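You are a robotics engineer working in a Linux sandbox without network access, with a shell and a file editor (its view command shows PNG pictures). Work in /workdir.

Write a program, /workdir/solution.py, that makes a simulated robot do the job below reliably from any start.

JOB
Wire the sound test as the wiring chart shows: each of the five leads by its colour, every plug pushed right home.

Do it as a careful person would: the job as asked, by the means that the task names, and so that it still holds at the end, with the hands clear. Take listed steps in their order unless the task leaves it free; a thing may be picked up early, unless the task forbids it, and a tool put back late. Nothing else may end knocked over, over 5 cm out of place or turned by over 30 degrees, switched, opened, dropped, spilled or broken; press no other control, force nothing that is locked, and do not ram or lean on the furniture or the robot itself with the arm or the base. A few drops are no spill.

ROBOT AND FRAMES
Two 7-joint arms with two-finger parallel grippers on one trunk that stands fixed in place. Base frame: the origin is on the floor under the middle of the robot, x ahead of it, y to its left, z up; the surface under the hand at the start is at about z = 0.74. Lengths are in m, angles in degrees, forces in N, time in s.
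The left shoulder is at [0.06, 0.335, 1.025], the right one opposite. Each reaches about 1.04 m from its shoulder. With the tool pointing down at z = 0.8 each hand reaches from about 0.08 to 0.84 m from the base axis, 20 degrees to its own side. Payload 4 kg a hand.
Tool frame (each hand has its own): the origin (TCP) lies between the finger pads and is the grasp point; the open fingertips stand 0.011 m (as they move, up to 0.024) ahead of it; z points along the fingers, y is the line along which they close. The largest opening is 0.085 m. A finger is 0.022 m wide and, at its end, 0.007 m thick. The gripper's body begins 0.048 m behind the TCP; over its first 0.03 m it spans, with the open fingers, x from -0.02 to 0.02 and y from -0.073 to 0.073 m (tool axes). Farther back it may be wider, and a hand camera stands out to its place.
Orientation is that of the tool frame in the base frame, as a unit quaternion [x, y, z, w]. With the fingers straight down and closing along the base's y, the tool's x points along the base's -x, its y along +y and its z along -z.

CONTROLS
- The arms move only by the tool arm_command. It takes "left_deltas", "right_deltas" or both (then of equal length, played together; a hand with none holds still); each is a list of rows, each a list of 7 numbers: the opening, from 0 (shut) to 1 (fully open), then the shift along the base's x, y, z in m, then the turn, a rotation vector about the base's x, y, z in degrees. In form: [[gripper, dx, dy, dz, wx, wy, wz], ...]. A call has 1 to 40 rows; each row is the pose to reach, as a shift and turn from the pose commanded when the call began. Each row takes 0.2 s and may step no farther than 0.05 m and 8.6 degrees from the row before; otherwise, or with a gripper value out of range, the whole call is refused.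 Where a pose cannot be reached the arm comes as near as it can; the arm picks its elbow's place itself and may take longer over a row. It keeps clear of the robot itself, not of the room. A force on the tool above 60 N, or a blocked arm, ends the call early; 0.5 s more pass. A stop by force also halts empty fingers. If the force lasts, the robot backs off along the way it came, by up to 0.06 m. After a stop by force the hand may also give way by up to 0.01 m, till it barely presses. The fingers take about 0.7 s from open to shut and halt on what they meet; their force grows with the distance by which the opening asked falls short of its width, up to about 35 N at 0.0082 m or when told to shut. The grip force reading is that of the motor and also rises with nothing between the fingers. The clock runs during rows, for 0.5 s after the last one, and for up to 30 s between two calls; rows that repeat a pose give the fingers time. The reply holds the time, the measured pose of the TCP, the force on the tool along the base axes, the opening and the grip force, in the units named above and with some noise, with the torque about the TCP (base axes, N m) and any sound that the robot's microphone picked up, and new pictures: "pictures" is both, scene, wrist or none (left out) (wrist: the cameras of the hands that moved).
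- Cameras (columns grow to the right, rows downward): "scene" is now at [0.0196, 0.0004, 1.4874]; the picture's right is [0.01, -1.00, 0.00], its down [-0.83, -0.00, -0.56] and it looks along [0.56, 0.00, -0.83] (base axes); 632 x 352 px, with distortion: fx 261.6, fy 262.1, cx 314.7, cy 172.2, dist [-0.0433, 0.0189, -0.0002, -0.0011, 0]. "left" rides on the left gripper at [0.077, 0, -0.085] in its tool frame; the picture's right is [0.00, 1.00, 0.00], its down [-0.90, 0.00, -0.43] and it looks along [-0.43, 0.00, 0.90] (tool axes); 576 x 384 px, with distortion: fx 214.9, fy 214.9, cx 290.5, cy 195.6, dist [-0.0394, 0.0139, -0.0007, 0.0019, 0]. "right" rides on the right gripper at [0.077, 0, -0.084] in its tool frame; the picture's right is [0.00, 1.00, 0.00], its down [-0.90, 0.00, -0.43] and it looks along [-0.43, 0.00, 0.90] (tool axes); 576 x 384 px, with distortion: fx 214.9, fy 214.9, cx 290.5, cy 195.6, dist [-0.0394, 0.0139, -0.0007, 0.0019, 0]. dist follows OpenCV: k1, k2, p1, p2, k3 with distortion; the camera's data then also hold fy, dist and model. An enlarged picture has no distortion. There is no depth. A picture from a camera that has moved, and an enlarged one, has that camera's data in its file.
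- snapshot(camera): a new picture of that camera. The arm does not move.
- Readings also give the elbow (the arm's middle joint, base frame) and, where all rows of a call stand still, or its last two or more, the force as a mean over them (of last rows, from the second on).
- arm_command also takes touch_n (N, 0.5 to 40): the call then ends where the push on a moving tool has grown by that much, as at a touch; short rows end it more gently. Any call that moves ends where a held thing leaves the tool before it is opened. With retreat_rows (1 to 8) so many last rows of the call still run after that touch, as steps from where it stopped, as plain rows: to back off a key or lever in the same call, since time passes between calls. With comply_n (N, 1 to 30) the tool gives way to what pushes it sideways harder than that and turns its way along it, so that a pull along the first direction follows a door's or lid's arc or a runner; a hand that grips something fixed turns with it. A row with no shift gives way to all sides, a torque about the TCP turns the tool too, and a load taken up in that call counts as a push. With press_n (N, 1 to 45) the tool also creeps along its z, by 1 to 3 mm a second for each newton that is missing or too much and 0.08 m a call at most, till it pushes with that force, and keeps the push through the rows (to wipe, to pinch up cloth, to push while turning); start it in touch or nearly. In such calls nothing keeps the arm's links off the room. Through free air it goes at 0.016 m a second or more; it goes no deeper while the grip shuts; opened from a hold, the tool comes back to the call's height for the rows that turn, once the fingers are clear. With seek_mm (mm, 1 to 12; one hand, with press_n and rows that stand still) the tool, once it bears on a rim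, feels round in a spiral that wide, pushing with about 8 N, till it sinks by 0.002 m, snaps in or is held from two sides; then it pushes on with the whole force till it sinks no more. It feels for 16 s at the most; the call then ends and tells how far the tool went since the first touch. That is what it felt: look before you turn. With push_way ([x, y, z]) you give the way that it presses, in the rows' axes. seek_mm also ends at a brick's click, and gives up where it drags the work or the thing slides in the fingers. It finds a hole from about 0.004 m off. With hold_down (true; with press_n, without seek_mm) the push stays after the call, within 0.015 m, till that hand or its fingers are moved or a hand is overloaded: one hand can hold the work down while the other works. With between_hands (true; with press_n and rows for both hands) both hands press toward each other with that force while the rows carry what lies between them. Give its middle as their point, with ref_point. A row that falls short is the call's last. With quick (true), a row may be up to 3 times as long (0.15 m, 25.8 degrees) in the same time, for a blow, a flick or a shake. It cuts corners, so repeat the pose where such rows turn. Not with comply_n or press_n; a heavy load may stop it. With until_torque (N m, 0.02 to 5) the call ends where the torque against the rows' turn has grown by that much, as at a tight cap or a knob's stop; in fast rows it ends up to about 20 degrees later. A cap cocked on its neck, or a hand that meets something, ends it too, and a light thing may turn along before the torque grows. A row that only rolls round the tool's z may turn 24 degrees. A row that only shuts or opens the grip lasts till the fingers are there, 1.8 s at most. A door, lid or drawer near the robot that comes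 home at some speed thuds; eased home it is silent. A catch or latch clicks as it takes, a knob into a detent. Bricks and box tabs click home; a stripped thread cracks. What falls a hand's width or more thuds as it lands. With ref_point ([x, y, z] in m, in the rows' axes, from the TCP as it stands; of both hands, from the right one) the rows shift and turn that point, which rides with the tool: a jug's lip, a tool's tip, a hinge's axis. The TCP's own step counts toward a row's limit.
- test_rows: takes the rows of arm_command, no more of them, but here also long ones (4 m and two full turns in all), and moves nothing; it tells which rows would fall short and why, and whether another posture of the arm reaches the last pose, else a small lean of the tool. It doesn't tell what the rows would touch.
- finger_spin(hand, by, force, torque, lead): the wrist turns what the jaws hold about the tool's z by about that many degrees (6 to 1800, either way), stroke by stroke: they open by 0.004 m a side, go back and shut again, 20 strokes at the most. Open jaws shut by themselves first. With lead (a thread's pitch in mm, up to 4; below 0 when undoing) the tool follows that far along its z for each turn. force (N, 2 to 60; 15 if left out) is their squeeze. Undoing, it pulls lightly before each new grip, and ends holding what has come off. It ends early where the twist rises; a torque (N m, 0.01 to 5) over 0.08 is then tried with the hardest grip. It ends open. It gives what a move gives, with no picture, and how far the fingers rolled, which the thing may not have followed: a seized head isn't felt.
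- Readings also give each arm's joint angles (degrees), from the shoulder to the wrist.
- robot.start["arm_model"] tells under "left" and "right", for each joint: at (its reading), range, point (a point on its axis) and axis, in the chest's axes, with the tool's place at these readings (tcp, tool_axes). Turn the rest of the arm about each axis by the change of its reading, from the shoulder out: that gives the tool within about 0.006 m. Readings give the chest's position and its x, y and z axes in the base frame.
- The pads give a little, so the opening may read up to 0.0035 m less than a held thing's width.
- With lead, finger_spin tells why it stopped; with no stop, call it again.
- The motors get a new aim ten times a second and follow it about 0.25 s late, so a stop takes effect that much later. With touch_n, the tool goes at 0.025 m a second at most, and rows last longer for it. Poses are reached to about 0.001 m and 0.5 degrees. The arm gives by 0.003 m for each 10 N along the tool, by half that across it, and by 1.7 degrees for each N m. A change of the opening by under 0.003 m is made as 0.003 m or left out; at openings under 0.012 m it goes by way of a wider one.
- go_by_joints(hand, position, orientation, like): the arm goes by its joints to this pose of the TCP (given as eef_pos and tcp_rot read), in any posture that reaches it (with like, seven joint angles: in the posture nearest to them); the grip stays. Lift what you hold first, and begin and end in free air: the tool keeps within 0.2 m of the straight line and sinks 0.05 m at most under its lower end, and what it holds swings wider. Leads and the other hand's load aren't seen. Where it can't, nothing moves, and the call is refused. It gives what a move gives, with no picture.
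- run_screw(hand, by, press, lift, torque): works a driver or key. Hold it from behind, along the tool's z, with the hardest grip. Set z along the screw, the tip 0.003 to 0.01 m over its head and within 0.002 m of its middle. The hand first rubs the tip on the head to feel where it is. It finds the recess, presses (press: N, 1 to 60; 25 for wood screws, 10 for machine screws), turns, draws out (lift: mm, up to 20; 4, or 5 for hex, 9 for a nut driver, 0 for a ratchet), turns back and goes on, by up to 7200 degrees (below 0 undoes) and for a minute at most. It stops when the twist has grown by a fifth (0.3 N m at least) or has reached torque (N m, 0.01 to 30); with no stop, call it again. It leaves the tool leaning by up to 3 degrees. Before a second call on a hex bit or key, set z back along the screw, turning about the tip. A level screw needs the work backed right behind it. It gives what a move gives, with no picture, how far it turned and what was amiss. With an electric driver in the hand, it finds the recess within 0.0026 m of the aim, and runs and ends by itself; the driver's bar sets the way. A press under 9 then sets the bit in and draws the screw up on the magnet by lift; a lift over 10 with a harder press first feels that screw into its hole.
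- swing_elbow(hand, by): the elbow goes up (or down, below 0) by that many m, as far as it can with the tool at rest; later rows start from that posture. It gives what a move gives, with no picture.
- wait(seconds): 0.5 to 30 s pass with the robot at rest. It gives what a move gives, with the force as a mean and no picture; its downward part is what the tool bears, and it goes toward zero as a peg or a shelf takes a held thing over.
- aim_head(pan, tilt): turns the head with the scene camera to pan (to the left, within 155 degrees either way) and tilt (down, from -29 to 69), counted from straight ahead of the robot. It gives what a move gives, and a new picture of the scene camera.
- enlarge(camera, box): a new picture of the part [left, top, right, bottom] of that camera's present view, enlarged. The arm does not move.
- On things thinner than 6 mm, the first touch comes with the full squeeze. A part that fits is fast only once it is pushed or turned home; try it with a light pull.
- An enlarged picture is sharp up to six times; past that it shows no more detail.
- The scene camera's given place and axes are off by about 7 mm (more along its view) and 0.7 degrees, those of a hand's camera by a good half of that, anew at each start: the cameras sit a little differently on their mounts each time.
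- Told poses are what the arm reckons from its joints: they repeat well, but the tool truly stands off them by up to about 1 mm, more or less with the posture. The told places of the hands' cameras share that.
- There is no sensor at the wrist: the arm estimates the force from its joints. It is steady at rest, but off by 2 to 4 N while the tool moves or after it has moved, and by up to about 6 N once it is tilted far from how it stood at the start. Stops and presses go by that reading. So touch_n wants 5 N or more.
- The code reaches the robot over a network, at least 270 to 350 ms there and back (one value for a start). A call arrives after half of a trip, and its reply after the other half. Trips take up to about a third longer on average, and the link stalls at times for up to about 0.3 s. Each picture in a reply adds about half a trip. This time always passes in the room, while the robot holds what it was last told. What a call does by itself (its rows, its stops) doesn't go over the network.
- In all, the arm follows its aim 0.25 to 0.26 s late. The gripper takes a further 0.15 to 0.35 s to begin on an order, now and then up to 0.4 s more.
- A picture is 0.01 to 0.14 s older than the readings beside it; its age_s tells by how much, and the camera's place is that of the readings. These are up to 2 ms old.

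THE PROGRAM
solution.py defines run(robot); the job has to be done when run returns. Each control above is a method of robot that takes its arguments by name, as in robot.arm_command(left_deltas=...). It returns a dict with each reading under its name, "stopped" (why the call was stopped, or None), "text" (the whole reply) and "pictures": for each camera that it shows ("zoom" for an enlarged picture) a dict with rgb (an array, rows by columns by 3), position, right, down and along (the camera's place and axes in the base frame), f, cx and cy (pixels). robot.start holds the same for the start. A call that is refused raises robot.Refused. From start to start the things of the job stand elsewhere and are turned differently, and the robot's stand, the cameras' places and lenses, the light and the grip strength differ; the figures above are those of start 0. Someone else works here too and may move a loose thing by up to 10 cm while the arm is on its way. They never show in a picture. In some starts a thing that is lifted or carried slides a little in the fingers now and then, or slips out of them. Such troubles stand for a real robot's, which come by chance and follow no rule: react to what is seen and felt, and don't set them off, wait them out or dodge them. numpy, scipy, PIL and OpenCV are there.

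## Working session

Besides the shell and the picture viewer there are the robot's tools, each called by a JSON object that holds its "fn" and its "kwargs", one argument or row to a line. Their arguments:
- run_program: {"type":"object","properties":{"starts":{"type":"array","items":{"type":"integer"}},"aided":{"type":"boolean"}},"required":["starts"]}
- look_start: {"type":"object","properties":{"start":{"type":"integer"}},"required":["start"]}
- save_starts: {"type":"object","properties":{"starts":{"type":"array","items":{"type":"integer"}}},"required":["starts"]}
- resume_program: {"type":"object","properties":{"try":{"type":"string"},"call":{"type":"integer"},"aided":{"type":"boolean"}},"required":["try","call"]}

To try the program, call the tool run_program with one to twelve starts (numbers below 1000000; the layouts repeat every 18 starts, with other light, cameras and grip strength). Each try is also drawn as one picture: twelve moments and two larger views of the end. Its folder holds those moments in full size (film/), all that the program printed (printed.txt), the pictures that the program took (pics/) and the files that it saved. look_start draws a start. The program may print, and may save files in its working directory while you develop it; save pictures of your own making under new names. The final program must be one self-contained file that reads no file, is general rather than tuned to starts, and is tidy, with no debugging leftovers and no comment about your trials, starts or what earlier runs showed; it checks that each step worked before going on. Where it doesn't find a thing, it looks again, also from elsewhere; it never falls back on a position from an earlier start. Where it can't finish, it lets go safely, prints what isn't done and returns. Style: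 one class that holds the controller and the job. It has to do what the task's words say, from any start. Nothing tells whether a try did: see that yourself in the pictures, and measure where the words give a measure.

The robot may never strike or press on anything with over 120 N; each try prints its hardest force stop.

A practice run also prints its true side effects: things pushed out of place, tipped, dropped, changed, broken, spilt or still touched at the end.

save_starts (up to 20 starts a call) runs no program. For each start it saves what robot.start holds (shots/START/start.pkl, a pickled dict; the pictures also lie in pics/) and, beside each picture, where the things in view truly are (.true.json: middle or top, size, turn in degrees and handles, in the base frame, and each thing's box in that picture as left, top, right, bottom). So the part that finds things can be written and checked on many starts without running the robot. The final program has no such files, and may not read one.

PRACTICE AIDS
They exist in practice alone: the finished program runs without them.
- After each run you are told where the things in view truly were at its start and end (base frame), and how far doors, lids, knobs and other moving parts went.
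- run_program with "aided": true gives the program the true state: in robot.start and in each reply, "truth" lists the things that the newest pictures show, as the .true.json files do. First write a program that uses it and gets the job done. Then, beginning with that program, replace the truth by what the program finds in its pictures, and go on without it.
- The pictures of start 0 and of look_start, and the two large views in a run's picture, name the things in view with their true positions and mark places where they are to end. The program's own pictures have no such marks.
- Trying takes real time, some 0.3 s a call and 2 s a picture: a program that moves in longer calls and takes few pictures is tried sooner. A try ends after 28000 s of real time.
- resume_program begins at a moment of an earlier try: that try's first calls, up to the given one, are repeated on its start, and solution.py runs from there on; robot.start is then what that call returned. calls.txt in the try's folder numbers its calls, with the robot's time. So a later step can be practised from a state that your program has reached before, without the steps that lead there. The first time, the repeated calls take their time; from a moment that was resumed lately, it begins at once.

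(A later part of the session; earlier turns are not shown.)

{"fn": "run_program", "kwargs": {
  "starts": [48,41,45,54,55,56,57,58,59,60,61,62],
  "aided": true
}}

```text
start 48: the program ran to its end; ended at 581 s after 285 calls; force stops 0; side effects: none; picture: runs/023_start48/film.png
truly, at the start (base frame, m): red lead middle [0.34, 0.117, 0.743]; red plug middle [0.459, 0.161, 0.747], turned -82.0 degrees; red plug middle [0.466, 0.107, 0.747], turned -82.0 degrees; black lead middle [0.351, 0.256, 0.743]; black plug middle [0.466, 0.309, 0.747], turned -78.0 degrees; black plug middle [0.478, 0.256, 0.747], turned -78.0 degrees; yellow lead middle [0.385, -0.076, 0.743]; yellow plug middle [0.51, -0.063, 0.747], turned -96.0 degrees; yellow plug middle [0.504, -0.116, 0.747], turned -96.0 degrees; blue lead middle [0.378, 0.031, 0.743]; blue plug middle [0.499, 0.065, 0.747], turned -87.0 degrees; blue plug middle [0.502, 0.011, 0.747], turned -87.0 degrees; green lead middle [0.361, -0.216, 0.743]; green plug middle [0.485, -0.2, 0.747], turned -95.0 degrees; green plug middle [0.48, -0.254, 0.747], turned -95.0 degrees; pressure peg middle [0.434, -0.45, 0.769], turned -90.0 degrees
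truly, at the end (base frame, m): red lead middle [0.444, 0.18, 0.759]; red plug middle [0.56, 0.27, 0.78], turned -90.0 degrees; red plug middle [0.56, 0.095, 0.78], turned -90.0 degrees; black lead middle [0.438, 0.178, 0.76]; black plug middle [0.56, 0.22, 0.78], turned -90.0 degrees; black plug middle [0.56, 0.145, 0.78], turned -90.0 degrees; yellow lead middle [0.467, -0.065, 0.767]; yellow plug middle [0.559, -0.177, 0.78], turned -90.0 degrees; yellow plug middle [0.559, 0.045, 0.78], turned -90.0 degrees; blue lead middle [0.439, -0.048, 0.758]; blue plug middle [0.559, -0.005, 0.78], turned -90.0 degrees; blue plug middle [0.559, -0.077, 0.779], turned -90.0 degrees; green lead middle [0.441, -0.195, 0.761]; green plug middle [0.559, -0.127, 0.78], turned -90.0 degrees; green plug middle [0.559, -0.26, 0.78], turned -90.0 degrees; pressure peg middle [0.434, -0.45, 0.769], turned -90.0 degrees
wired 10 rounds 15 real 828

start 41: the program ran to its end; ended at 869 s after 447 calls; force stops 0; side effects: none; picture: runs/023_start41/film.png
truly, at the start (base frame, m): red lead middle [0.431, 0.211, 0.744]; red plug middle [0.553, 0.192, 0.747], turned -109.0 degrees; red plug middle [0.54, 0.142, 0.747], turned -109.0 degrees; black lead middle [0.442, 0.298, 0.744]; black plug middle [0.561, 0.351, 0.747], turned -76.0 degrees; black plug middle [0.564, 0.298, 0.747], turned -80.0 degrees; yellow lead middle [0.435, -0.123, 0.745]; yellow plug middle [0.536, -0.048, 0.747], turned -62.0 degrees; yellow plug middle [0.558, -0.098, 0.747], turned -68.0 degrees; blue lead middle [0.419, 0.052, 0.743]; blue plug middle [0.544, 0.049, 0.747], turned -104.0 degrees; blue plug middle [0.532, -0.004, 0.747], turned -104.0 degrees; green lead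 middle [0.387, -0.15, 0.744]; green plug middle [0.508, -0.184, 0.747], turned -111.0 degrees; green plug middle [0.483, -0.228, 0.747], turned -121.0 degrees; pressure peg middle [0.438, -0.4, 0.769], turned -90.0 degrees
truly, at the end (base frame, m): red lead middle [0.494, 0.232, 0.76]; red plug middle [0.61, 0.32, 0.78], turned -90.0 degrees; red plug middle [0.61, 0.145, 0.78], turned -90.0 degrees; black lead middle [0.489, 0.223, 0.759]; black plug middle [0.61, 0.27, 0.78], turned -90.0 degrees; black plug middle [0.61, 0.195, 0.78], turned -90.0 degrees; yellow lead middle [0.501, -0.017, 0.761]; yellow plug middle [0.609, 0.095, 0.78], turned -90.0 degrees; yellow plug middle [0.609, -0.127, 0.78], turned -91.0 degrees; blue lead middle [0.489, 0.019, 0.758]; blue plug middle [0.609, 0.045, 0.78], turned -90.0 degrees; blue plug middle [0.609, -0.027, 0.78], turned -90.0 degrees; green lead middle [0.505, -0.136, 0.775]; green plug middle [0.609, -0.21, 0.78], turned -90.0 degrees; green plug middle [0.609, -0.077, 0.78], turned 24.0 degrees; pressure peg middle [0.484, -0.4, 0.769], turned -90.0 degrees
wired 10 rounds 27 real 1343

start 45: the program ran to its end; ended at 608 s after 293 calls; force stops 0; side effects: none; picture: runs/023_start45/film.png
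truly, at the start (base frame, m): red lead middle [0.443, 0.122, 0.743]; red plug middle [0.563, 0.164, 0.747], turned -83.0 degrees; red plug middle [0.569, 0.111, 0.747], turned -83.0 degrees; black lead middle [0.393, 0.287, 0.743]; black plug middle [0.519, 0.269, 0.747], turned -110.0 degrees; black plug middle [0.5, 0.218, 0.747], turned -110.0 degrees; yellow lead middle [0.426, -0.109, 0.744]; yellow plug middle [0.551, -0.096, 0.747], turned -96.0 degrees; yellow plug middle [0.545, -0.149, 0.747], turned -96.0 degrees; blue lead middle [0.412, -0.036, 0.743]; blue plug middle [0.528, 0.014, 0.747], turned -79.0 degrees; blue plug middle [0.538, -0.039, 0.747], turned -79.0 degrees; green lead middle [0.321, -0.139, 0.742]; green plug middle [0.445, -0.117, 0.747], turned -94.0 degrees; green plug middle [0.442, -0.171, 0.747], turned -93.0 degrees; pressure peg middle [0.53, -0.45, 0.769], turned -90.0 degrees
truly, at the end (base frame, m): red lead middle [0.494, 0.182, 0.761]; red plug middle [0.61, 0.27, 0.78], turned -90.0 degrees; red plug middle [0.61, 0.095, 0.78], turned -90.0 degrees; black lead middle [0.494, 0.187, 0.761]; black plug middle [0.61, 0.145, 0.78], turned -90.0 degrees; black plug middle [0.61, 0.22, 0.78], turned -90.0 degrees; yellow lead middle [0.5, -0.066, 0.762]; yellow plug middle [0.609, 0.045, 0.78], turned -90.0 degrees; yellow plug middle [0.609, -0.177, 0.78], turned -90.0 degrees; blue lead middle [0.489, -0.031, 0.758]; blue plug middle [0.609, -0.005, 0.78], turned -90.0 degrees; blue plug middle [0.609, -0.077, 0.78], turned -90.0 degrees; green lead middle [0.491, -0.196, 0.76]; green plug middle [0.609, -0.127, 0.78], turned -90.0 degrees; green plug middle [0.609, -0.26, 0.78], turned -90.0 degrees; pressure peg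 middle [0.484, -0.45, 0.769], turned -90.0 degrees
wired 10 rounds 15 real 884

start 54: the program ran to its end; ended at 610 s after 292 calls; force stops 0; side effects: none; picture: runs/023_start54/film.png
truly, at the start (base frame, m): red lead middle [0.441, 0.183, 0.743]; red plug middle [0.557, 0.132, 0.747], turned -126.0 degrees; red plug middle [0.525, 0.088, 0.747], turned -126.0 degrees; black lead middle [0.393, 0.279, 0.743]; black plug middle [0.519, 0.277, 0.747], turned -103.0 degrees; black plug middle [0.507, 0.225, 0.747], turned -103.0 degrees; yellow lead middle [0.371, -0.143, 0.743]; yellow plug middle [0.474, -0.07, 0.747], turned -67.0 degrees; yellow plug middle [0.494, -0.12, 0.747], turned -67.0 degrees; blue lead middle [0.45, -0.031, 0.743]; blue plug middle [0.558, 0.019, 0.747], turned -67.0 degrees; blue plug middle [0.58, -0.031, 0.747], turned -67.0 degrees; green lead middle [0.361, -0.302, 0.743]; green plug middle [0.447, -0.21, 0.747], turned -56.0 degrees; green plug middle [0.477, -0.255, 0.747], turned -56.0 degrees; pressure peg middle [0.438, -0.45, 0.769], turned -90.0 degrees
truly, at the end (base frame, m): red lead middle [0.494, 0.182, 0.762]; red plug middle [0.61, 0.27, 0.78], turned -90.0 degrees; red plug middle [0.61, 0.095, 0.78], turned -90.0 degrees; black lead middle [0.49, 0.198, 0.759]; black plug middle [0.61, 0.22, 0.78], turned -90.0 degrees; black plug middle [0.61, 0.145, 0.78], turned -90.0 degrees; yellow lead middle [0.501, -0.067, 0.761]; yellow plug middle [0.609, 0.045, 0.78], turned -90.0 degrees; yellow plug middle [0.609, -0.177, 0.78], turned -90.0 degrees; blue lead middle [0.489, -0.043, 0.758]; blue plug middle [0.609, -0.005, 0.78], turned -90.0 degrees; blue plug middle [0.609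, -0.077, 0.78], turned -90.0 degrees; green lead middle [0.491, -0.192, 0.76]; green plug middle [0.609, -0.127, 0.78], turned -90.0 degrees; green plug middle [0.609, -0.26, 0.78], turned -90.0 degrees; pressure peg middle [0.484, -0.45, 0.769], turned -90.0 degrees
wired 10 rounds 15 real 896

start 55: the program ran to its end; ended at 576 s after 278 calls; force stops 0; side effects: none; picture: runs/023_start55/film.png
truly, at the start (base frame, m): red lead middle [0.43, 0.072, 0.743]; red plug middle [0.554, 0.096, 0.747], turned -91.0 degrees; red plug middle [0.553, 0.042, 0.747], turned -91.0 degrees; black lead middle [0.409, 0.232, 0.743]; black plug middle [0.534, 0.253, 0.747], turned -93.0 degrees; black plug middle [0.531, 0.199, 0.747], turned -93.0 degrees; yellow lead middle [0.398, -0.184, 0.744]; yellow plug middle [0.505, -0.123, 0.747], turned -71.0 degrees; yellow plug middle [0.522, -0.164, 0.747], turned -73.0 degrees; blue lead middle [0.393, -0.007, 0.743]; blue plug middle [0.518, -0.019, 0.747], turned -108.0 degrees; blue plug middle [0.502, -0.07, 0.747], turned -108.0 degrees; green lead middle [0.397, -0.235, 0.743]; green plug middle [0.522, -0.22, 0.747], turned -96.0 degrees; green plug middle [0.516, -0.274, 0.747], turned -96.0 degrees; pressure peg middle [0.484, -0.5, 0.769], turned -90.0 degrees
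truly, at the end (base frame, m): red lead middle [0.494, 0.132, 0.761]; red plug middle [0.61, 0.22, 0.78], turned -90.0 degrees; red plug middle [0.61, 0.045, 0.78], turned -90.0 degrees; black lead middle [0.489, 0.129, 0.759]; black plug middle [0.61, 0.17, 0.78], turned -90.0 degrees; black plug middle [0.61, 0.095, 0.78], turned -90.0 degrees; yellow lead middle [0.501, -0.116, 0.761]; yellow plug middle [0.609, -0.005, 0.78], turned -90.0 degrees; yellow plug middle [0.609, -0.227, 0.78], turned -90.0 degrees; blue lead middle [0.49, -0.075, 0.759]; blue plug middle [0.609, -0.055, 0.78], turned -90.0 degrees; blue plug middle [0.609, -0.127, 0.78], turned -90.0 degrees; green lead middle [0.491, -0.245, 0.76]; green plug middle [0.609, -0.177, 0.78], turned -90.0 degrees; green plug middle [0.609, -0.31, 0.78], turned -90.0 degrees; pressure peg middle [0.484, -0.5, 0.769], turned -90.0 degrees
wired 10 rounds 14 real 874

start 56: the program ran to its end; ended at 583 s after 284 calls; force stops 0; side effects: none; picture: runs/023_start56/film.png
truly, at the start (base frame, m): red lead middle [0.356, 0.227, 0.743]; red plug middle [0.482, 0.225, 0.747], turned -103.0 degrees; red plug middle [0.47, 0.172, 0.747], turned -103.0 degrees; black lead middle [0.354, 0.31, 0.743]; black plug middle [0.478, 0.338, 0.747], turned -89.0 degrees; black plug middle [0.478, 0.284, 0.747], turned -89.0 degrees; yellow lead middle [0.38, 0.013, 0.743]; yellow plug middle [0.499, -0.035, 0.747], turned -122.0 degrees; yellow plug middle [0.463, -0.076, 0.747], turned -122.0 degrees; blue lead middle [0.388, 0.075, 0.744]; blue plug middle [0.507, 0.108, 0.747], turned -84.0 degrees; blue plug middle [0.514, 0.057, 0.747], turned -88.0 degrees; green lead middle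 [0.32, -0.181, 0.743]; green plug middle [0.444, -0.161, 0.747], turned -93.0 degrees; green plug middle [0.441, -0.215, 0.747], turned -93.0 degrees
truly, at the end (base frame, m): red lead middle [0.444, 0.23, 0.759]; red plug middle [0.56, 0.32, 0.78], turned -90.0 degrees; red plug middle [0.56, 0.145, 0.78], turned -90.0 degrees; black lead middle [0.438, 0.228, 0.76]; black plug middle [0.56, 0.27, 0.78], turned -90.0 degrees; black plug middle [0.56, 0.195, 0.78], turned -90.0 degrees; yellow lead middle [0.451, -0.017, 0.761]; yellow plug middle [0.559, 0.095, 0.78], turned -89.0 degrees; yellow plug middle [0.559, -0.127, 0.78], turned -90.0 degrees; blue lead middle [0.44, 0.025, 0.759]; blue plug middle [0.559, 0.045, 0.78], turned -90.0 degrees; blue plug middle [0.559, -0.027, 0.78], turned -90.0 degrees; green lead middle [0.441, -0.142, 0.76]; green plug middle [0.559, -0.077, 0.78], turned -90.0 degrees; green plug middle [0.559, -0.21, 0.78], turned -90.0 degrees; pressure peg middle [0.434, -0.4, 0.769], turned -90.0 degrees
wired 10 rounds 15 real 836

start 57: the program ran to its end; ended at 684 s after 330 calls; force stops 0; side effects: none; picture: runs/023_start57/film.png
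truly, at the start (base frame, m): red lead middle [0.318, 0.09, 0.743]; red plug middle [0.437, 0.133, 0.747], turned -77.0 degrees; red plug middle [0.444, 0.08, 0.747], turned -86.0 degrees; black lead middle [0.33, 0.163, 0.744]; black plug middle [0.42, 0.253, 0.747], turned -57.0 degrees; black plug middle [0.447, 0.207, 0.747], turned -59.0 degrees; yellow lead middle [0.303, -0.11, 0.743]; yellow plug middle [0.428, -0.113, 0.747], turned -104.0 degrees; yellow plug middle [0.415, -0.166, 0.747], turned -104.0 degrees; blue lead middle [0.293, -0.001, 0.743]; blue plug middle [0.42, 0.008, 0.747], turned -95.0 degrees; blue plug middle [0.408, -0.043, 0.747], turned -103.0 degrees; green lead middle [0.354, -0.385, 0.743]; green plug middle [0.441, -0.295, 0.747], turned -57.0 degrees; green plug middle [0.471, -0.34, 0.747], turned -57.0 degrees; pressure peg middle [0.476, -0.5, 0.769], turned -90.0 degrees
truly, at the end (base frame, m): red lead middle [0.399, 0.119, 0.762]; red plug middle [0.51, 0.22, 0.78], turned -90.0 degrees; red plug middle [0.51, 0.045, 0.78], turned -90.0 degrees; black lead middle [0.397, 0.153, 0.769]; black plug middle [0.51, 0.17, 0.78], turned -90.0 degrees; black plug middle [0.51, 0.095, 0.78], turned -78.0 degrees; yellow lead middle [0.401, -0.116, 0.76]; yellow plug middle [0.509, -0.005, 0.78], turned -90.0 degrees; yellow plug middle [0.509, -0.227, 0.78], turned -91.0 degrees; blue lead middle [0.389, -0.089, 0.759]; blue plug middle [0.509, -0.055, 0.78], turned -90.0 degrees; blue plug middle [0.509, -0.127, 0.78], turned -90.0 degrees; green lead middle [0.391, -0.241, 0.76]; green plug middle [0.509, -0.177, 0.78], turned -90.0 degrees; green plug middle [0.509, -0.31, 0.78], turned -90.0 degrees; pressure peg middle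 [0.384, -0.5, 0.769], turned -90.0 degrees
wired 10 rounds 18 real 1000

start 58: the program ran to its end; ended at 577 s after 284 calls; force stops 0; side effects: none; picture: runs/023_start58/film.png
truly, at the start (base frame, m): red lead middle [0.387, 0.145, 0.743]; red plug middle [0.512, 0.167, 0.747], turned -92.0 degrees; red plug middle [0.51, 0.113, 0.747], turned -92.0 degrees; black lead middle [0.37, 0.259, 0.743]; black plug middle [0.493, 0.289, 0.747], turned -89.0 degrees; black plug middle [0.494, 0.235, 0.747], turned -89.0 degrees; yellow lead middle [0.361, -0.072, 0.743]; yellow plug middle [0.486, -0.081, 0.747], turned -107.0 degrees; yellow plug middle [0.471, -0.133, 0.747], turned -107.0 degrees; blue lead middle [0.369, 0.067, 0.743]; blue plug middle [0.494, 0.053, 0.747], turned -109.0 degrees; blue plug middle [0.477, 0.002, 0.747], turned -109.0 degrees; green lead middle [0.383, -0.299, 0.743]; green plug middle [0.502, -0.258, 0.747], turned -84.0 degrees; green plug middle [0.508, -0.312, 0.747], turned -84.0 degrees; pressure peg middle [0.526, -0.45, 0.769], turned -90.0 degrees
truly, at the end (base frame, m): red lead middle [0.444, 0.18, 0.759]; red plug middle [0.56, 0.27, 0.78], turned -90.0 degrees; red plug middle [0.56, 0.095, 0.78], turned -90.0 degrees; black lead middle [0.438, 0.179, 0.76]; black plug middle [0.56, 0.22, 0.78], turned -90.0 degrees; black plug middle [0.56, 0.145, 0.78], turned -90.0 degrees; yellow lead middle [0.451, -0.067, 0.762]; yellow plug middle [0.559, 0.045, 0.78], turned -90.0 degrees; yellow plug middle [0.559, -0.177, 0.78], turned -90.0 degrees; blue lead middle [0.44, -0.025, 0.759]; blue plug middle [0.559, -0.005, 0.78], turned -90.0 degrees; blue plug middle [0.559, -0.077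, 0.78], turned -90.0 degrees; green lead middle [0.441, -0.191, 0.76]; green plug middle [0.559, -0.127, 0.78], turned -90.0 degrees; green plug middle [0.559, -0.26, 0.78], turned -91.0 degrees; pressure peg middle [0.434, -0.45, 0.769], turned -90.0 degrees
wired 10 rounds 15 real 831

start 59: the program ran to its end; ended at 659 s after 345 calls; force stops 0; side effects: none; picture: runs/023_start59/film.png
truly, at the start (base frame, m): red lead middle [0.431, 0.211, 0.744]; red plug middle [0.553, 0.192, 0.747], turned -109.0 degrees; red plug middle [0.54, 0.142, 0.747], turned -109.0 degrees; black lead middle [0.442, 0.298, 0.744]; black plug middle [0.561, 0.351, 0.747], turned -76.0 degrees; black plug middle [0.564, 0.298, 0.747], turned -80.0 degrees; yellow lead middle [0.435, -0.123, 0.745]; yellow plug middle [0.536, -0.048, 0.747], turned -62.0 degrees; yellow plug middle [0.558, -0.098, 0.747], turned -68.0 degrees; blue lead middle [0.419, 0.052, 0.743]; blue plug middle [0.544, 0.049, 0.747], turned -104.0 degrees; blue plug middle [0.532, -0.004, 0.747], turned -104.0 degrees; green lead middle [0.387, -0.15, 0.744]; green plug middle [0.508, -0.184, 0.747], turned -111.0 degrees; green plug middle [0.483, -0.228, 0.747], turned -121.0 degrees; pressure peg middle [0.438, -0.4, 0.769], turned -90.0 degrees
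truly, at the end (base frame, m): red lead middle [0.499, 0.222, 0.758]; red plug middle [0.61, 0.32, 0.78], turned -90.0 degrees; red plug middle [0.61, 0.145, 0.78], turned -90.0 degrees; black lead middle [0.504, 0.2, 0.768]; black plug middle [0.61, 0.27, 0.78], turned -90.0 degrees; black plug middle [0.61, 0.195, 0.78], turned 44.0 degrees; yellow lead middle [0.5, -0.018, 0.762]; yellow plug middle [0.609, 0.095, 0.78], turned -90.0 degrees; yellow plug middle [0.609, -0.127, 0.78], turned -90.0 degrees; blue lead middle [0.489, 0.019, 0.758]; blue plug middle [0.609, 0.045, 0.78], turned -90.0 degrees; blue plug middle [0.609, -0.027, 0.78], turned -90.0 degrees; green lead middle [0.491, -0.14, 0.76]; green plug middle [0.609, -0.077, 0.78], turned -90.0 degrees; green plug middle [0.609, -0.21, 0.78], turned -90.0 degrees; pressure peg middle [0.484, -0.4, 0.769], turned -90.0 degrees
wired 10 rounds 19 real 1012

start 60: the program ran to its end; ended at 489 s after 245 calls; force stops 0; side effects: none; picture: runs/023_start60/film.png
truly, at the start (base frame, m): red lead middle [0.394, 0.065, 0.743]; red plug middle [0.515, 0.103, 0.747], turned -85.0 degrees; red plug middle [0.52, 0.049, 0.747], turned -85.0 degrees; black lead middle [0.356, 0.268, 0.743]; black plug middle [0.483, 0.263, 0.747], turned -104.0 degrees; black plug middle [0.469, 0.211, 0.747], turned -105.0 degrees; yellow lead middle [0.351, -0.082, 0.744]; yellow plug middle [0.475, -0.109, 0.747], turned -114.0 degrees; yellow plug middle [0.45, -0.157, 0.747], turned -115.0 degrees; blue lead middle [0.375, -0.029, 0.744]; blue plug middle [0.493, 0.012, 0.747], turned -83.0 degrees; blue plug middle [0.501, -0.041, 0.747], turned -86.0 degrees; green lead middle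 [0.363, -0.238, 0.743]; green plug middle [0.488, -0.229, 0.747], turned -98.0 degrees; green plug middle [0.48, -0.282, 0.747], turned -98.0 degrees; pressure peg middle [0.48, -0.45, 0.769], turned -90.0 degrees
truly, at the end (base frame, m): red lead middle [0.444, 0.182, 0.76]; red plug middle [0.56, 0.27, 0.78], turned -90.0 degrees; red plug middle [0.56, 0.095, 0.78], turned -90.0 degrees; black lead middle [0.438, 0.18, 0.761]; black plug middle [0.56, 0.22, 0.78], turned -90.0 degrees; black plug middle [0.56, 0.145, 0.78], turned -90.0 degrees; yellow lead middle [0.451, -0.067, 0.76]; yellow plug middle [0.559, 0.045, 0.78], turned -90.0 degrees; yellow plug middle [0.559, -0.177, 0.78], turned -90.0 degrees; blue lead middle [0.439, -0.031, 0.759]; blue plug middle [0.559, -0.005, 0.78], turned -90.0 degrees; blue plug middle [0.559, -0.077, 0.78], turned -90.0 degrees; green lead middle [0.441, -0.191, 0.76]; green plug middle [0.559, -0.127, 0.78], turned -90.0 degrees; green plug middle [0.559, -0.26, 0.78], turned -90.0 degrees; pressure peg middle [0.434, -0.45, 0.769], turned -90.0 degrees
wired 10 rounds 12 real 694

start 61: the program ran to its end; ended at 560 s after 284 calls; force stops 0; side effects: none; picture: runs/023_start61/film.png
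truly, at the start (base frame, m): red lead middle [0.398, 0.107, 0.743]; red plug middle [0.523, 0.127, 0.747], turned -92.0 degrees; red plug middle [0.52, 0.073, 0.747], turned -93.0 degrees; black lead middle [0.375, 0.319, 0.743]; black plug middle [0.501, 0.312, 0.747], turned -106.0 degrees; black plug middle [0.486, 0.26, 0.747], turned -106.0 degrees; yellow lead middle [0.351, -0.159, 0.744]; yellow plug middle [0.464, -0.095, 0.747], turned -69.0 degrees; yellow plug middle [0.471, -0.146, 0.747], turned -69.0 degrees; blue lead middle [0.376, 0.045, 0.744]; blue plug middle [0.5, 0.035, 0.747], turned -105.0 degrees; blue plug middle [0.486, -0.018, 0.747], turned -106.0 degrees; green lead middle [0.397, -0.218, 0.743]; green plug middle [0.521, -0.202, 0.747], turned -92.0 degrees; green plug middle [0.517, -0.256, 0.747], turned -96.0 degrees; pressure peg middle [0.434, -0.45, 0.769], turned -90.0 degrees
truly, at the end (base frame, m): red lead middle [0.444, 0.182, 0.761]; red plug middle [0.56, 0.27, 0.78], turned -90.0 degrees; red plug middle [0.56, 0.095, 0.78], turned -90.0 degrees; black lead middle [0.439, 0.188, 0.76]; black plug middle [0.56, 0.22, 0.78], turned -90.0 degrees; black plug middle [0.56, 0.145, 0.78], turned -90.0 degrees; yellow lead middle [0.45, -0.066, 0.762]; yellow plug middle [0.559, 0.045, 0.78], turned -90.0 degrees; yellow plug middle [0.559, -0.177, 0.78], turned -90.0 degrees; blue lead middle [0.439, -0.032, 0.758]; blue plug middle [0.559, -0.005, 0.78], turned -90.0 degrees; blue plug middle [0.559, -0.077, 0.78], turned -90.0 degrees; green lead middle [0.441, -0.196, 0.76]; green plug middle [0.559, -0.127, 0.78], turned -90.0 degrees; green plug middle [0.559, -0.26, 0.78], turned -90.0 degrees; pressure peg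 middle [0.434, -0.45, 0.769], turned -90.0 degrees
wired 10 rounds 15 real 818

start 62: the program ran to its end; ended at 558 s after 277 calls; force stops 0; side effects: none; picture: runs/023_start62/film.png
truly, at the start (base frame, m): red lead middle [0.448, 0.161, 0.743]; red plug middle [0.573, 0.182, 0.747], turned -92.0 degrees; red plug middle [0.571, 0.128, 0.747], turned -92.0 degrees; black lead middle [0.406, 0.237, 0.743]; black plug middle [0.525, 0.278, 0.747], turned -83.0 degrees; black plug middle [0.531, 0.225, 0.747], turned -83.0 degrees; yellow lead middle [0.383, -0.072, 0.744]; yellow plug middle [0.507, -0.058, 0.747], turned -93.0 degrees; yellow plug middle [0.502, -0.111, 0.747], turned -96.0 degrees; blue lead middle [0.386, -0.018, 0.743]; blue plug middle [0.49, 0.051, 0.747], turned -65.0 degrees; blue plug middle [0.509, 0.005, 0.747], turned -77.0 degrees; green lead middle [0.423, -0.276, 0.743]; green plug middle [0.518, -0.194, 0.747], turned -62.0 degrees; green plug middle [0.544, -0.242, 0.747], turned -62.0 degrees; pressure peg middle [0.438, -0.45, 0.769], turned -90.0 degrees
truly, at the end (base frame, m): red lead middle [0.494, 0.181, 0.761]; red plug middle [0.61, 0.27, 0.78], turned -90.0 degrees; red plug middle [0.61, 0.095, 0.78], turned -90.0 degrees; black lead middle [0.489, 0.185, 0.759]; black plug middle [0.61, 0.22, 0.78], turned -90.0 degrees; black plug middle [0.61, 0.145, 0.78], turned -90.0 degrees; yellow lead middle [0.504, -0.054, 0.758]; yellow plug middle [0.609, 0.045, 0.78], turned -90.0 degrees; yellow plug middle [0.609, -0.177, 0.78], turned -90.0 degrees; blue lead middle [0.518, -0.077, 0.764]; blue plug middle [0.609, -0.005, 0.78], turned -90.0 degrees; blue plug middle [0.609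, -0.077, 0.78], turned -90.0 degrees; green lead middle [0.491, -0.193, 0.76]; green plug middle [0.609, -0.127, 0.78], turned -90.0 degrees; green plug middle [0.609, -0.26, 0.78], turned -90.0 degrees; pressure peg middle [0.484, -0.45, 0.769], turned -90.0 degrees
wired 10 rounds 14 real 846
```

```bash
cd /workdir && python3 sumlog.py runs/023_start{41,57,59,48,45} | cut -c1-420; ls runs/023_start57 | head -30; ls runs/023_start57/film runs/023_start57/pics | head -40
```

```text
== runs/023_start41
1:red3 ok | 2:blue5 ok | 3:blue6 stage[0.08-0.075] | 4:yellow4 ok | 5:blue6 ok | 6:green7 PICK ok shift=28 yaw=-49 seats=False tips=1.5 spare=4.8 room=41.0  DRAW [ 35. -20.   0.] gap 0.0132
7:green7 stage[0.08-0.345] #115 gap 0.0852 J[-61, 50, -84, 96, 19, 67, 160] ['heard: thud']
8:yellow8 ok | 9:green7 #140 touch PICK FAILED shift=-6 yaw=-11 offset=-1.3 entry=2.0 spare=41.0 room=-7.0 
10:green7 #153 touch PICK FAILED shift=-6 yaw=-11 offset=-0.4 entry=2.0 spare=41.0 room=-6.8 
11:green7 PICK ok shift=-28 yaw=-11 seats=False tips=1.5 spare=43.5 room=9.9  DRAW [ 0. 40.  0.] gap 0.008
12:red0 stage[0.0650.115] | 13:black1 stage[0.0650.275] | 14:red0 stage[0.0650.15] | 15:green9 stage[0.125-0.315] | 16:green9 stage[0.125-0.315] | 17:black1 stage[0.140.28] | 18:black2 ok | 19:red0 ok | 20:black1 ok | 21:green9 ok | 22:green7 PICK ok shift=2 yaw=42 offset=1.5 entry=0.0 spare=35.9 room=-6.5  NOSEAT
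23:green7 FIT 0.95 [-0.3 -0.4  4. ] HOLD False match 0.97 slid [-0.7  0.6  0.1] tilt 19.6 [-1.   0.6 20. ] true-est [ 0.6 -2.5  1.6] yaw 93.0 tilt 108 NOSEAT
24:green7 FIT 0.58 [-2.1  0.8  1.8] FIT 0.67 [-2.9  1.   4.2] PICK ok shift=-12 yaw=8 seats=False tips=1.5 spare=41.0 room=24.5  DRAW [-39.  10.   0.] gap 0.014
25:green7 FIT 0.51 [0.5 0.1 0.6] FIT 0.68 [-2.5  0.4  4.3] PICK ok shift=-6 yaw=34 offset=-0.0 tips=3.9 spare=41.0 room=8.1 PINNED ok | firm 0.2 0.3 0.2 0.2 0.2 0.0 0.3 0.1 0.2 0.2
== runs/023_start57
1:yellow8 ok | 2:green7 ok | 3:green9 ok | 4:red3 ok | 5:black2 HOLD False match 0.86 slid [ 0.5  1.1 -7.8] tilt 6.6 [-0.1  1.1 29.2] true-est [-0.2 -0.8  1. ] yaw 0.0 tilt 113 NOSEAT
6:black1 ok | 7:red0 #116 gap 0.0 J[-6, 36, -44, 117, 54, 39, 99] ['heard: thud', 'the held thing left the tool NOSEAT
8:red0 PICK ok shift=-6 yaw=19 offset=-0.7 tips=2.0 spare=35.5 room=2.5 PINNED ok | 9:black2 FIT 0.54 [-0.1  2.1  1.6] PICK FAILED shift=-2 yaw=-54 offset=-1.0 tips=4.8 spare=2.1 room=41.0 
10:black2 FIT 0.48 [ 1.9 -1.   0.4] FIT 0.97 [-1.6  0.   3.9] PICK ok shift=28 yaw=-54 seats=False tips=1.5 spare=3.5 room=41.0  DRAW [-28. -28.   0.] gap 0.0036
11:blue6 stage[0.11-0.125] | 12:blue5 ok | 13:blue6 stage[0.11-0.125] | 14:blue6 HOLD True match 0.96 slid [ 2.4  1.8 -1.3] tilt 5.6 [-3.5  1.8 24.6] true-est [ 0.5 -1.9  0.5] yaw 0.0 tilt 97 ok[3.9, 1.9, 4.5]
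15:yellow4 PICK ok shift=-6 yaw=-6 offset=2.0 entry=9.0 spare=41.0 room=-11.0  ok | 16:black2 HOLD True match 0.81 slid [ 2.9  1.1 -1.2] tilt -0.2 [-4.7  1.1 21.6] true-est [ 0.7 -2.   0.2] yaw 27.0 tilt 92 ok | firm 0.2 0.4 0.2 0.2 0.2 0.1 0.2 0.3 0.0 0.1
== runs/023_start59
1:red3 ok | 2:blue5 ok | 3:blue6 stage[0.08-0.075] | 4:yellow4 ok | 5:blue6 ok | 6:green7 PICK ok shift=28 yaw=-50 seats=False tips=1.5 spare=13.8 room=41.0  DRAW [ 35. -20.   0.] gap 0.0032
7:green7 stage[0.125-0.33] | 8:yellow8 ok | 9:green7 ok | 10:green9 ok | 11:red0 ok | 12:black1 ok | 13:black2 PICK ok shift=-46 yaw=21 seats=False entry=25.0 spare=2.3 room=-13.3 TOW PINNED
14:black2 FIT 0.74 [-4.   2.2 -1.1] FIT 0.6 [-4.7  1.6 -0.8] #214 touch #215 touch #217 touch PICK FAILED shift=-28 yaw=32 seats=False entry=-38.0 spare=-15.9 room=-10.5 PINNED
15:black2 PICK ok shift=-58 yaw=19 seats=False entry=26.0 spare=43.5 room=-16.3 TOW PINNED
16:black2 PICK ok shift=-6 yaw=16 offset=2.0 entry=12.0 spare=41.0 room=-17.7 PINNED #247 gap 0.0 J[-28, 47, -59, 110, 64, 52, 101] ['the held thing left the tool NOSEAT
17:black2 PICK ok shift=-6 yaw=29 offset=1.8 tips=1.5 spare=41.0 room=0.3 PINNED HOLD True match 0.9 slid [ 2.7  0.3 -0.4] tilt 2.1 [-7.9  0.3 24.1] true-est [ 3.2 -3.2  1. ] yaw 104.0 tilt 92 ok | firm 0.2 0.9 0.3 -0.1 0.3 0.1 0.3 0.5 0.4 0.3
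== runs/023_start48
1:green9 ok | 2:red3 ok | 3:yellow4 stage[0.065-0.185] | 4:blue6 ok | 5:blue5 ok | 6:yellow4 ok | 7:red0 stage[0.0950.175] | 8:black2 ok | 9:red0 ok | 10:black1 ok | 11:green7 stage[0.08-0.24] | 12:yellow8 HOLD True match 0.97 slid [-0.5  1.6  1.6] tilt -4.7 [-1.2  1.6 19.8] true-est [-0.7 -3.  -0.2] yaw 0.0 tilt 86 ok | 13:green7 ok | firm 0.2 0.2 0.0 0.2 0.3 0.0 0.1 0.1 0.1 0.2
== runs/023_start45
1:red3 ok | 2:green9 ok | 3:blue5 ok | 4:yellow4 ok | 5:black2 stage[0.110.28] PICK ok shift=-2 yaw=-20 offset=-2.0 entry=-20.0 spare=28.0 room=-3.6 
6:black1 PICK ok shift=2 yaw=2 offset=2.0 entry=6.0 spare=7.8 room=-7.0  ok | 7:black2 stage[0.0950.275] | 8:red0 ok | 9:black2 ok | 10:blue6 ok | 11:yellow8 ok | 12:green7 PICK ok shift=-28 yaw=59 seats=False tips=1.5 spare=43.5 room=43.5 PINNED DRAW [-39. -10.   0.] gap 0.0083
13:green7 ok | firm 0.2 0.3 0.3 0.0 0.3 0.2 0.2 0.2 0.3 0.2
calls.txt
film
film.png
fit10_1.pkl
fit10_2.pkl
fit11_1.pkl
fit12_1.pkl
fit13_1.pkl
fit14_1.pkl
fit15_1.pkl
fit16_1.pkl
fit1_1.pkl
fit2_1.pkl
fit3_1.pkl
fit4_1.pkl
fit5_1.pkl
fit6_1.pkl
fit7_1.pkl
fit8_1.pkl
fit9_1.pkl
fit9_2.pkl
hold12_2.pkl
hold14_2.pkl
hold15_2.pkl
hold16_2.pkl
hold1_2.pkl
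hold2_2.pkl
hold3_2.pkl
hold4_2.pkl
hold5_2.pkl
runs/023_start57/film:
00_0s.png
01_20s.png
02_59s.png
03_84s.png
04_123s.png
05_155s.png
06_223s.png
07_281s.png
08_392s.png
09_484s.png
10_635s.png
11_684s.png

runs/023_start57/pics:
000_left.json
000_left.png
000_right.json
000_right.png
000_scene.json
000_scene.png
004_scene.json
004_scene.png
005_zoom.json
005_zoom.png
006_left.json
006_left.png
007_left.json
007_left.png
009_left.json
009_left.png
010_left.json
010_left.png
012_left.json
012_left.png
015_right.json
015_right.png
016_right.json
016_right.png
017_right.json
```

View /workdir/runs/023_start57/film.png

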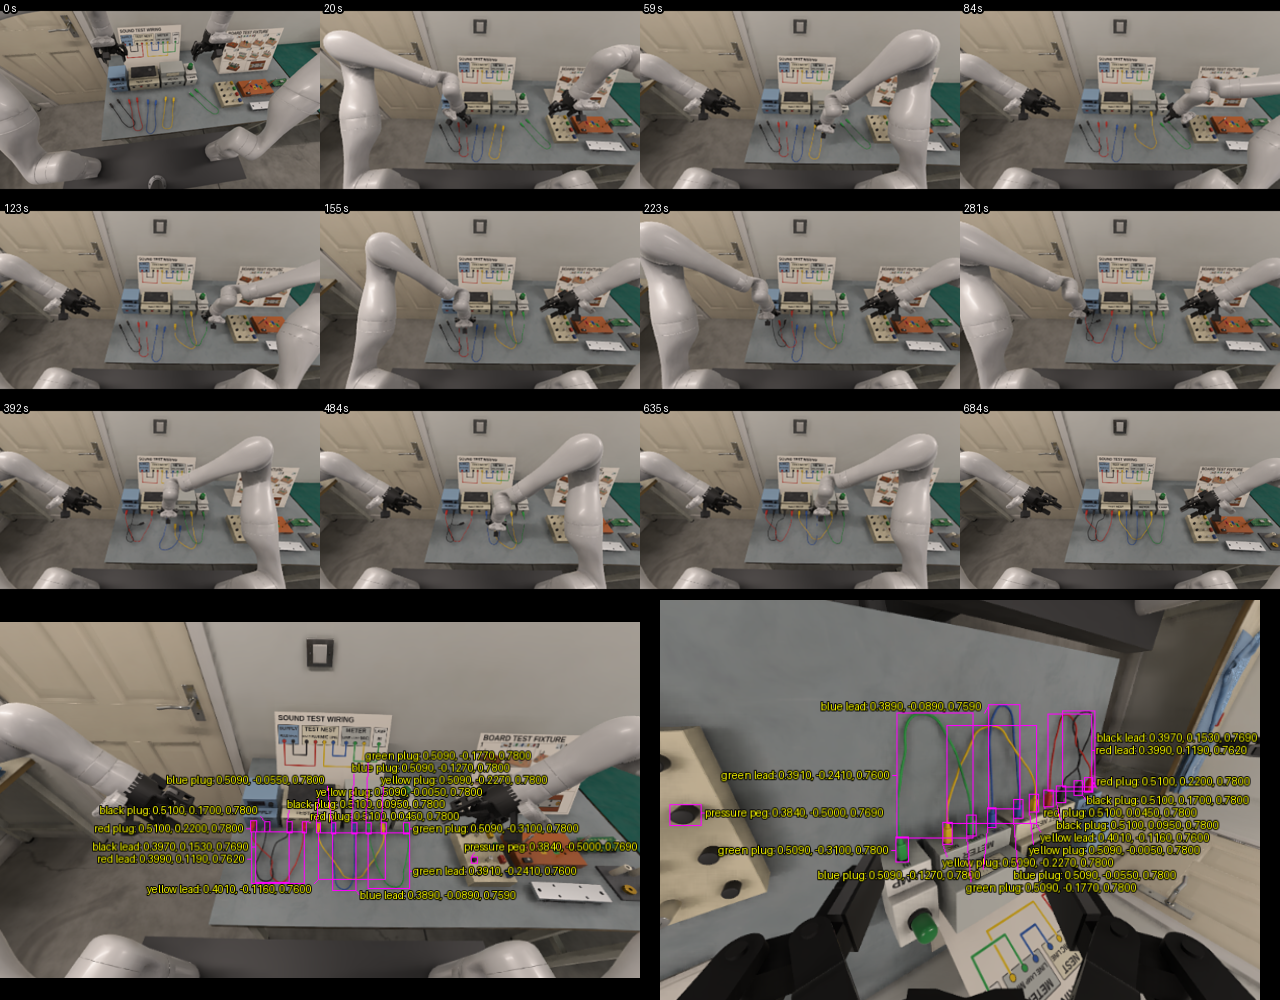

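```bash
cd /workdir && awk '/^STEP 7 /,/^STEP 8 /' runs/023_start41/log.txt | cut -c1-260; echo ......; awk '/^STEP 22 /,/^STEP 23 /' runs/023_start41/log.txt | cut -c1-260
```

```text
STEP 7 green 7 stage at [ 0.08  -0.345]
    #106 arm_command {'right_deltas': 12} t=221.0 p[0.5279, -0.1754, 0.8421] F[-2.0, -0.9, -1.6] gap 0.0264 J[2, 42, -36, 96, 43, 54, 74] 
    #107 enlarge {'camera': 'right', 'box': [240, 133, 344, 214]} t=None 
FIT green mid [ 0.539  -0.1873  0.7485] moved [-0.9  0.1  2. ] rot [ 0.2  4.6 -0. ] match 0.97 true-est [-0.4 -2.2 -1.5] yaw -48.0 tilt 88
    #108 arm_command {'right_deltas': 5} t=223.4 p[0.5296, -0.1771, 0.8163] F[-0.7, 0.2, 0.4] gap 0.0264 J[2, 44, -34, 98, 45, 50, 72] 
    #109 arm_command {'right_deltas': 12, 'touch_n': 8} t=226.6 p[0.5355, -0.1834, 0.7673] F[-0.3, 0.6, 1.7] gap 0.0264 J[4, 49, -31, 99, 49, 44, 69] 
    #110 arm_command {'right_deltas': 1} t=228.0 p[0.5355, -0.1834, 0.7675] F[-0.5, 0.6, 1.9] gap 0.0136 J[4, 49, -31, 99, 49, 44, 69] 
PICK right ok shift=-2 yaw=-48 seats=True offset=0.0 gap=26.0 entry=None tips=2.2 spare=30.3 room=41.0 
    #111 arm_command {'right_deltas': 16} t=232.1 p[0.5369, -0.2656, 0.7865] F[0.6, 1.0, 0.7] gap 0.0136 J[-19, 46, -43, 110, 63, 36, 116] 
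    #112 arm_command {'right_deltas': 7, 'touch_n': 6} t=234.2 p[0.5372, -0.2659, 0.767] F[0.6, 0.4, 1.5] gap 0.0136 J[-18, 48, -40, 111, 66, 34, 113] ["stopped in row 7 (right hand): the force on the tool changed by as much as was asked; the commanded pose no
    #113 arm_command {'right_deltas': 1} t=235.9 p[0.5372, -0.2659, 0.7671] F[0.9, 0.4, 1.0] gap 0.0224 J[-18, 48, -40, 111, 66, 34, 113] 
    #114 arm_command {'right_deltas': 6} t=237.9 p[0.5229, -0.2663, 0.8331] F[1.0, -1.6, -1.3] gap 0.0228 J[-23, 41, -48, 111, 56, 40, 121] 
    #115 arm_command {'right_deltas': 9} t=240.6 p[0.4719, -0.2863, 1.0008] F[1.6, -0.6, 0.7] gap 0.0852 J[-61, 50, -84, 96, 19, 67, 160] ['heard: thud']
    #116 enlarge {'camera': 'scene', 'box': [174, 175, 434, 255]} t=None 
    #117 enlarge {'camera': 'left', 'box': [128, 44, 441, 249]} t=None 
    #118 enlarge {'camera': 'right', 'box': [116, 46, 448, 253]} t=None 
  loose: red0(68,114,-24 0.88) black1(62,273,16 0.94) black2(58,218,28 0.90) yellow8(57,-179,-28 0.83) green7(141,-289,-16 0.81 HEMMED) green9(117,-352,-64 0.96 COVERED)
STEP 8 yellow 8 seat None
......
STEP 22 green 7 seat None
    #310 arm_command {'right_deltas': 10} t=606.0 p[0.4884, -0.1954, 0.8422] F[-2.5, 0.2, 0.6] gap 0.026 J[-26, 49, -66, 110, 59, 50, 154] 
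    #311 enlarge {'camera': 'right', 'box': [227, 120, 342, 221]} t=None 
FIT green mid [ 0.4997 -0.1836  0.747 ] moved [0.  1.  0.5] rot [1.6 1.  1.9] match 0.89 true-est [ 0.3 -3.2 -0. ] yaw 62.0 tilt 90
    #312 arm_command {'right_deltas': 1} t=608.0 p[0.4884, -0.1955, 0.8422] F[-2.6, 0.2, 0.6] gap 0.0 J[-26, 49, -66, 110, 59, 50, 154] 
    #313 arm_command {'right_deltas': 3} t=609.4 p[0.4894, -0.1918, 0.8349] F[-0.4, -0.9, 1.5] gap 0.0 J[-25, 50, -65, 111, 60, 49, 153] 
    #314 arm_command {'right_deltas': 15, 'touch_n': 10} t=613.3 p[0.4958, -0.1848, 0.7807] F[-0.2, -2.0, 0.6] gap 0.0 J[-21, 54, -58, 112, 68, 43, 147] 
    #315 arm_command {'right_deltas': 1} t=614.9 p[0.4952, -0.1848, 0.7803] F[-1.4, -0.7, -0.9] gap 0.0308 J[-21, 54, -58, 112, 68, 43, 147] 
    #316 arm_command {'right_deltas': 5, 'touch_n': 8} t=616.7 p[0.4967, -0.184, 0.7704] F[0.9, -0.7, -1.2] gap 0.0312 J[-20, 55, -57, 112, 70, 42, 146] 
    #317 arm_command {'right_deltas': 3} t=618.1 p[0.4972, -0.1847, 0.7697] F[0.7, 0.0, -1.5] gap 0.0312 J[-20, 56, -57, 112, 69, 42, 146] 
    #318 arm_command {'right_deltas': 1} t=624.0 p[0.4981, -0.1846, 0.7713] F[0.6, -0.6, 2.8] gap 0.0136 J[-20, 55, -57, 111, 69, 43, 146] 
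PICK right ok shift=2 yaw=42 seats=True offset=1.5 gap=31.1 entry=0.0 tips=4.8 spare=35.9 room=-6.5 
    #319 arm_command {'right_deltas': 16} t=628.0 p[0.5735, -0.0746, 0.8021] F[-0.6, 0.0, 1.5] gap 0.0 J[4, 54, -47, 89, 59, 52, 108] 
SEAT green 7 False off [-31.1   0.2  -1.2]
    #320 arm_command {'right_deltas': 1} t=629.7 p[0.5736, -0.0746, 0.8023] F[-0.6, 0.0, 1.5] gap 0.022 J[4, 54, -47, 89, 59, 52, 108] 
    #321 arm_command {'right_deltas': 5} t=631.5 p[0.5659, -0.0746, 0.8408] F[-1.8, 0.3, -1.7] gap 0.022 J[3, 51, -49, 89, 55, 56, 110] 
    #322 arm_command {'right_deltas': 9} t=634.2 p[0.4718, -0.2863, 1.0002] F[0.9, 0.0, 0.5] gap 0.0852 J[-62, 54, -89, 96, 24, 68, 154] 
    #323 enlarge {'camera': 'scene', 'box': [174, 175, 434, 255]} t=None 
    #324 enlarge {'camera': 'left', 'box': [127, 45, 441, 250]} t=None 
    #325 enlarge {'camera': 'right', 'box': [115, 44, 449, 252]} t=None 
  loose: green7(99,-191,36 0.70)
STEP 23 green 7 seat None
```

```bash
cd /workdir && python3 sumlog.py runs/023_start{54,55,56,58,60,61,62} | cut -c1-420; cat t_sv.py
```

```text
== runs/023_start54
1:green9 ok[3.4, 0.7, 4.0]
2:red3 ok | 3:black2 stage[0.110.16] | 4:black1 ok | 5:red0 ok | 6:black2 HOLD True match 0.87 slid [ 2.9  0.6 -2.6] tilt 5.7 [-3.3  0.7 25. ] true-est [-2.7 -0.4  2.6] yaw 0.0 tilt 92 ok[4.6, 0.1, 0.8]
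7:green7 stage[0.14-0.245] | 8:yellow8 ok | 9:green7 FIT 0.75 [-1.2  0.   1.9] PICK ok shift=2 yaw=5 offset=-2.0 entry=-2.0 spare=41.0 room=-10.2  ok | 10:yellow4 stage[0.140.035] | 11:blue6 ok | 12:yellow4 ok | 13:blue5 ok | firm 0.4 0.3 0.2 0.0 0.2 0.2 0.2 0.1 0.1 0.1
== runs/023_start55
1:red3 ok | 2:green9 ok | 3:black2 stage[0.080.185] | 4:red0 ok | 5:black2 ok | 6:black1 HOLD True match 0.86 slid [ 0.9  0.3 -1.5] tilt 7.3 [-2.1  0.3 22.9] true-est [-3.3 -1.   2.1] yaw 0.0 tilt 94 JAM15.3 rock0F rock3T ok[5.7, 0.2, -0.9]
7:blue6 stage[0.08-0.065] | 8:blue5 ok | 9:yellow4 ok | 10:blue6 ok | 11:yellow8 JAM12.5 rock0F rock3F rock3T ok | 12:green7 HOLD True match 0.94 slid [-0.8  0.9  1.9] tilt -7.0 [-1.2  0.9 18.5] true-est [-0.7 -1.4 -0.4] yaw 0.0 tilt 82 ok | firm 0.1 1.3 0.2 0.2 0.3 0.1 0.2 0.0 0.1 0.1
== runs/023_start56
1:green9 ok | 2:red3 ok | 3:yellow8 ok | 4:green7 ok | 5:blue6 stage[0.065-0.065] | 6:blue5 ok | 7:yellow4 ok | 8:blue6 ok | 9:red0 stage[0.0650.165] | 10:black2 HOLD True match 0.91 slid [-0.5  0.5 -3.1] tilt 12.6 [-0.9  0.5 24.8] true-est [0.1 0.  0.4] yaw 1.0 tilt 110 ok[5.1, 0.3, 2.0]
11:black1 stage[0.0950.275] | 12:red0 ok | 13:black1 ok[3.6, 0.3, 0.8]
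firm 0.2 0.3 0.1 0.2 0.2 0.2 0.2 0.1 0.2 0.2
== runs/023_start58
1:yellow8 ok | 2:green7 ok | 3:green9 ok | 4:red3 ok | 5:blue6 stage[0.095-0.065] | 6:blue5 ok | 7:yellow4 ok | 8:blue6 ok[2.7, -0.2, 3.6]
9:red0 stage[0.0650.165] | 10:black2 HOLD True match 0.87 slid [ 1.9 -0.1 -1.4] tilt 4.6 [-2.5 -0.1 23.2] true-est [-3.1  1.   2.7] yaw 0.0 tilt 92 ok | 11:black1 stage[0.080.275] | 12:red0 ok | 13:black1 HOLD True match 0.88 slid [ 2.4 -0.1 -1.7] tilt 5.1 [-3.4 -0.1 24.2] true-est [-3.2  0.8  2.7] yaw 0.0 tilt 92 ok[3.6, 0.4, 1.7]
firm 0.2 0.1 0.2 0.2 0.2 0.1 0.2 0.2 0.2 0.1
== runs/023_start60
1:black2 ok | 2:black1 ok | 3:red0 ok | 4:red3 ok | 5:yellow8 ok | 6:blue5 ok | 7:yellow4 ok | 8:blue6 ok | 9:green7 ok | 10:green9 ok | firm 0.3 0.1 0.2 0.4 0.3 0.2 0.1 0.2 0.1 0.1
== runs/023_start61
1:green9 ok | 2:red3 ok | 3:blue6 stage[0.08-0.07] | 4:blue5 ok | 5:yellow4 ok | 6:blue6 ok | 7:black2 stage[0.0650.195] | 8:red0 ok[0.9, -0.1, 5.1]
9:black2 HOLD True match 0.88 slid [ 1.4  0.6 -0.9] tilt 5.1 [-2.8  0.6 23.4] true-est [-2.  -0.4  2.2] yaw 0.0 tilt 92 ok[4.0, 0.4, 1.0]
10:black1 HOLD True match 0.84 slid [ 1.4  0.3 -1.8] tilt 6.8 [-2.4  0.3 23.7] true-est [-1.7 -0.3  1.8] yaw 0.0 tilt 95 ok[4.2, 0.7, 3.0]
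11:green7 stage[0.065-0.24] | 12:yellow8 ok | 13:green7 ok | firm 0.3 0.3 -0.2 0.1 0.3 0.6 0.4 0.4 0.1 0.2
== runs/023_start62
1:green9 ok | 2:red3 ok | 3:black2 ok | 4:black1 ok | 5:red0 ok | 6:green7 stage[0.095-0.24] | 7:yellow8 ok | 8:green7 ok | 9:yellow4 stage[0.14-0.14] | 10:blue5 ok | 11:yellow4 ok | 12:blue6 PICK ok shift=2 yaw=69 offset=0.0 entry=19.0 spare=12.0 room=-14.9 PINNED ok | firm 0.3 0.2 0.2 0.2 0.1 0.3 0.2 0.1 0.2 0.1
exec(open('src/a_head.py').read())
import pickle,glob,json,time,sys
np.set_printoptions(precision=1,suppress=True,linewidth=200)
def bench(row,out,left,h=0): return grid(np.array([row[0],row[1],BENCH+h]),-heading(row[2]),heading(row[2]+90),out,left)
def maps(row,views):
    g=bench(row,np.arange(0.04, 0.26, 0.01), np.arange(-0.35, 0.28, 0.01)).reshape(-1,3)
    return [add_colour_maps(v,g) for v in views]
def mosaic(ims,cols):
    H=max(i.shape[0] for i in ims);W=max(i.shape[1] for i in ims)
    M=np.zeros(((len(ims)+cols-1)//cols*H,cols*W,3),np.uint8)
    for k,i in enumerate(ims): M[k//cols*H:k//cols*H+i.shape[0],k%cols*W:k%cols*W+i.shape[1]]=i
    return M
if __name__=='__main__':
    ims=[]
    for d in sys.argv[1:]:
        row,mount,sockets,views=pickle.load(open(d,'rb'))[:4]
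        ims+=[views[0].rgb[...,::-1]]+[v.rgb[::-1,::-1,::-1] for v in views[1:]]
        print([ (v.rgb.shape,v.focal[0]) for v in views])
    cv2.imwrite('tmp/m.png',mosaic(ims,3))
```

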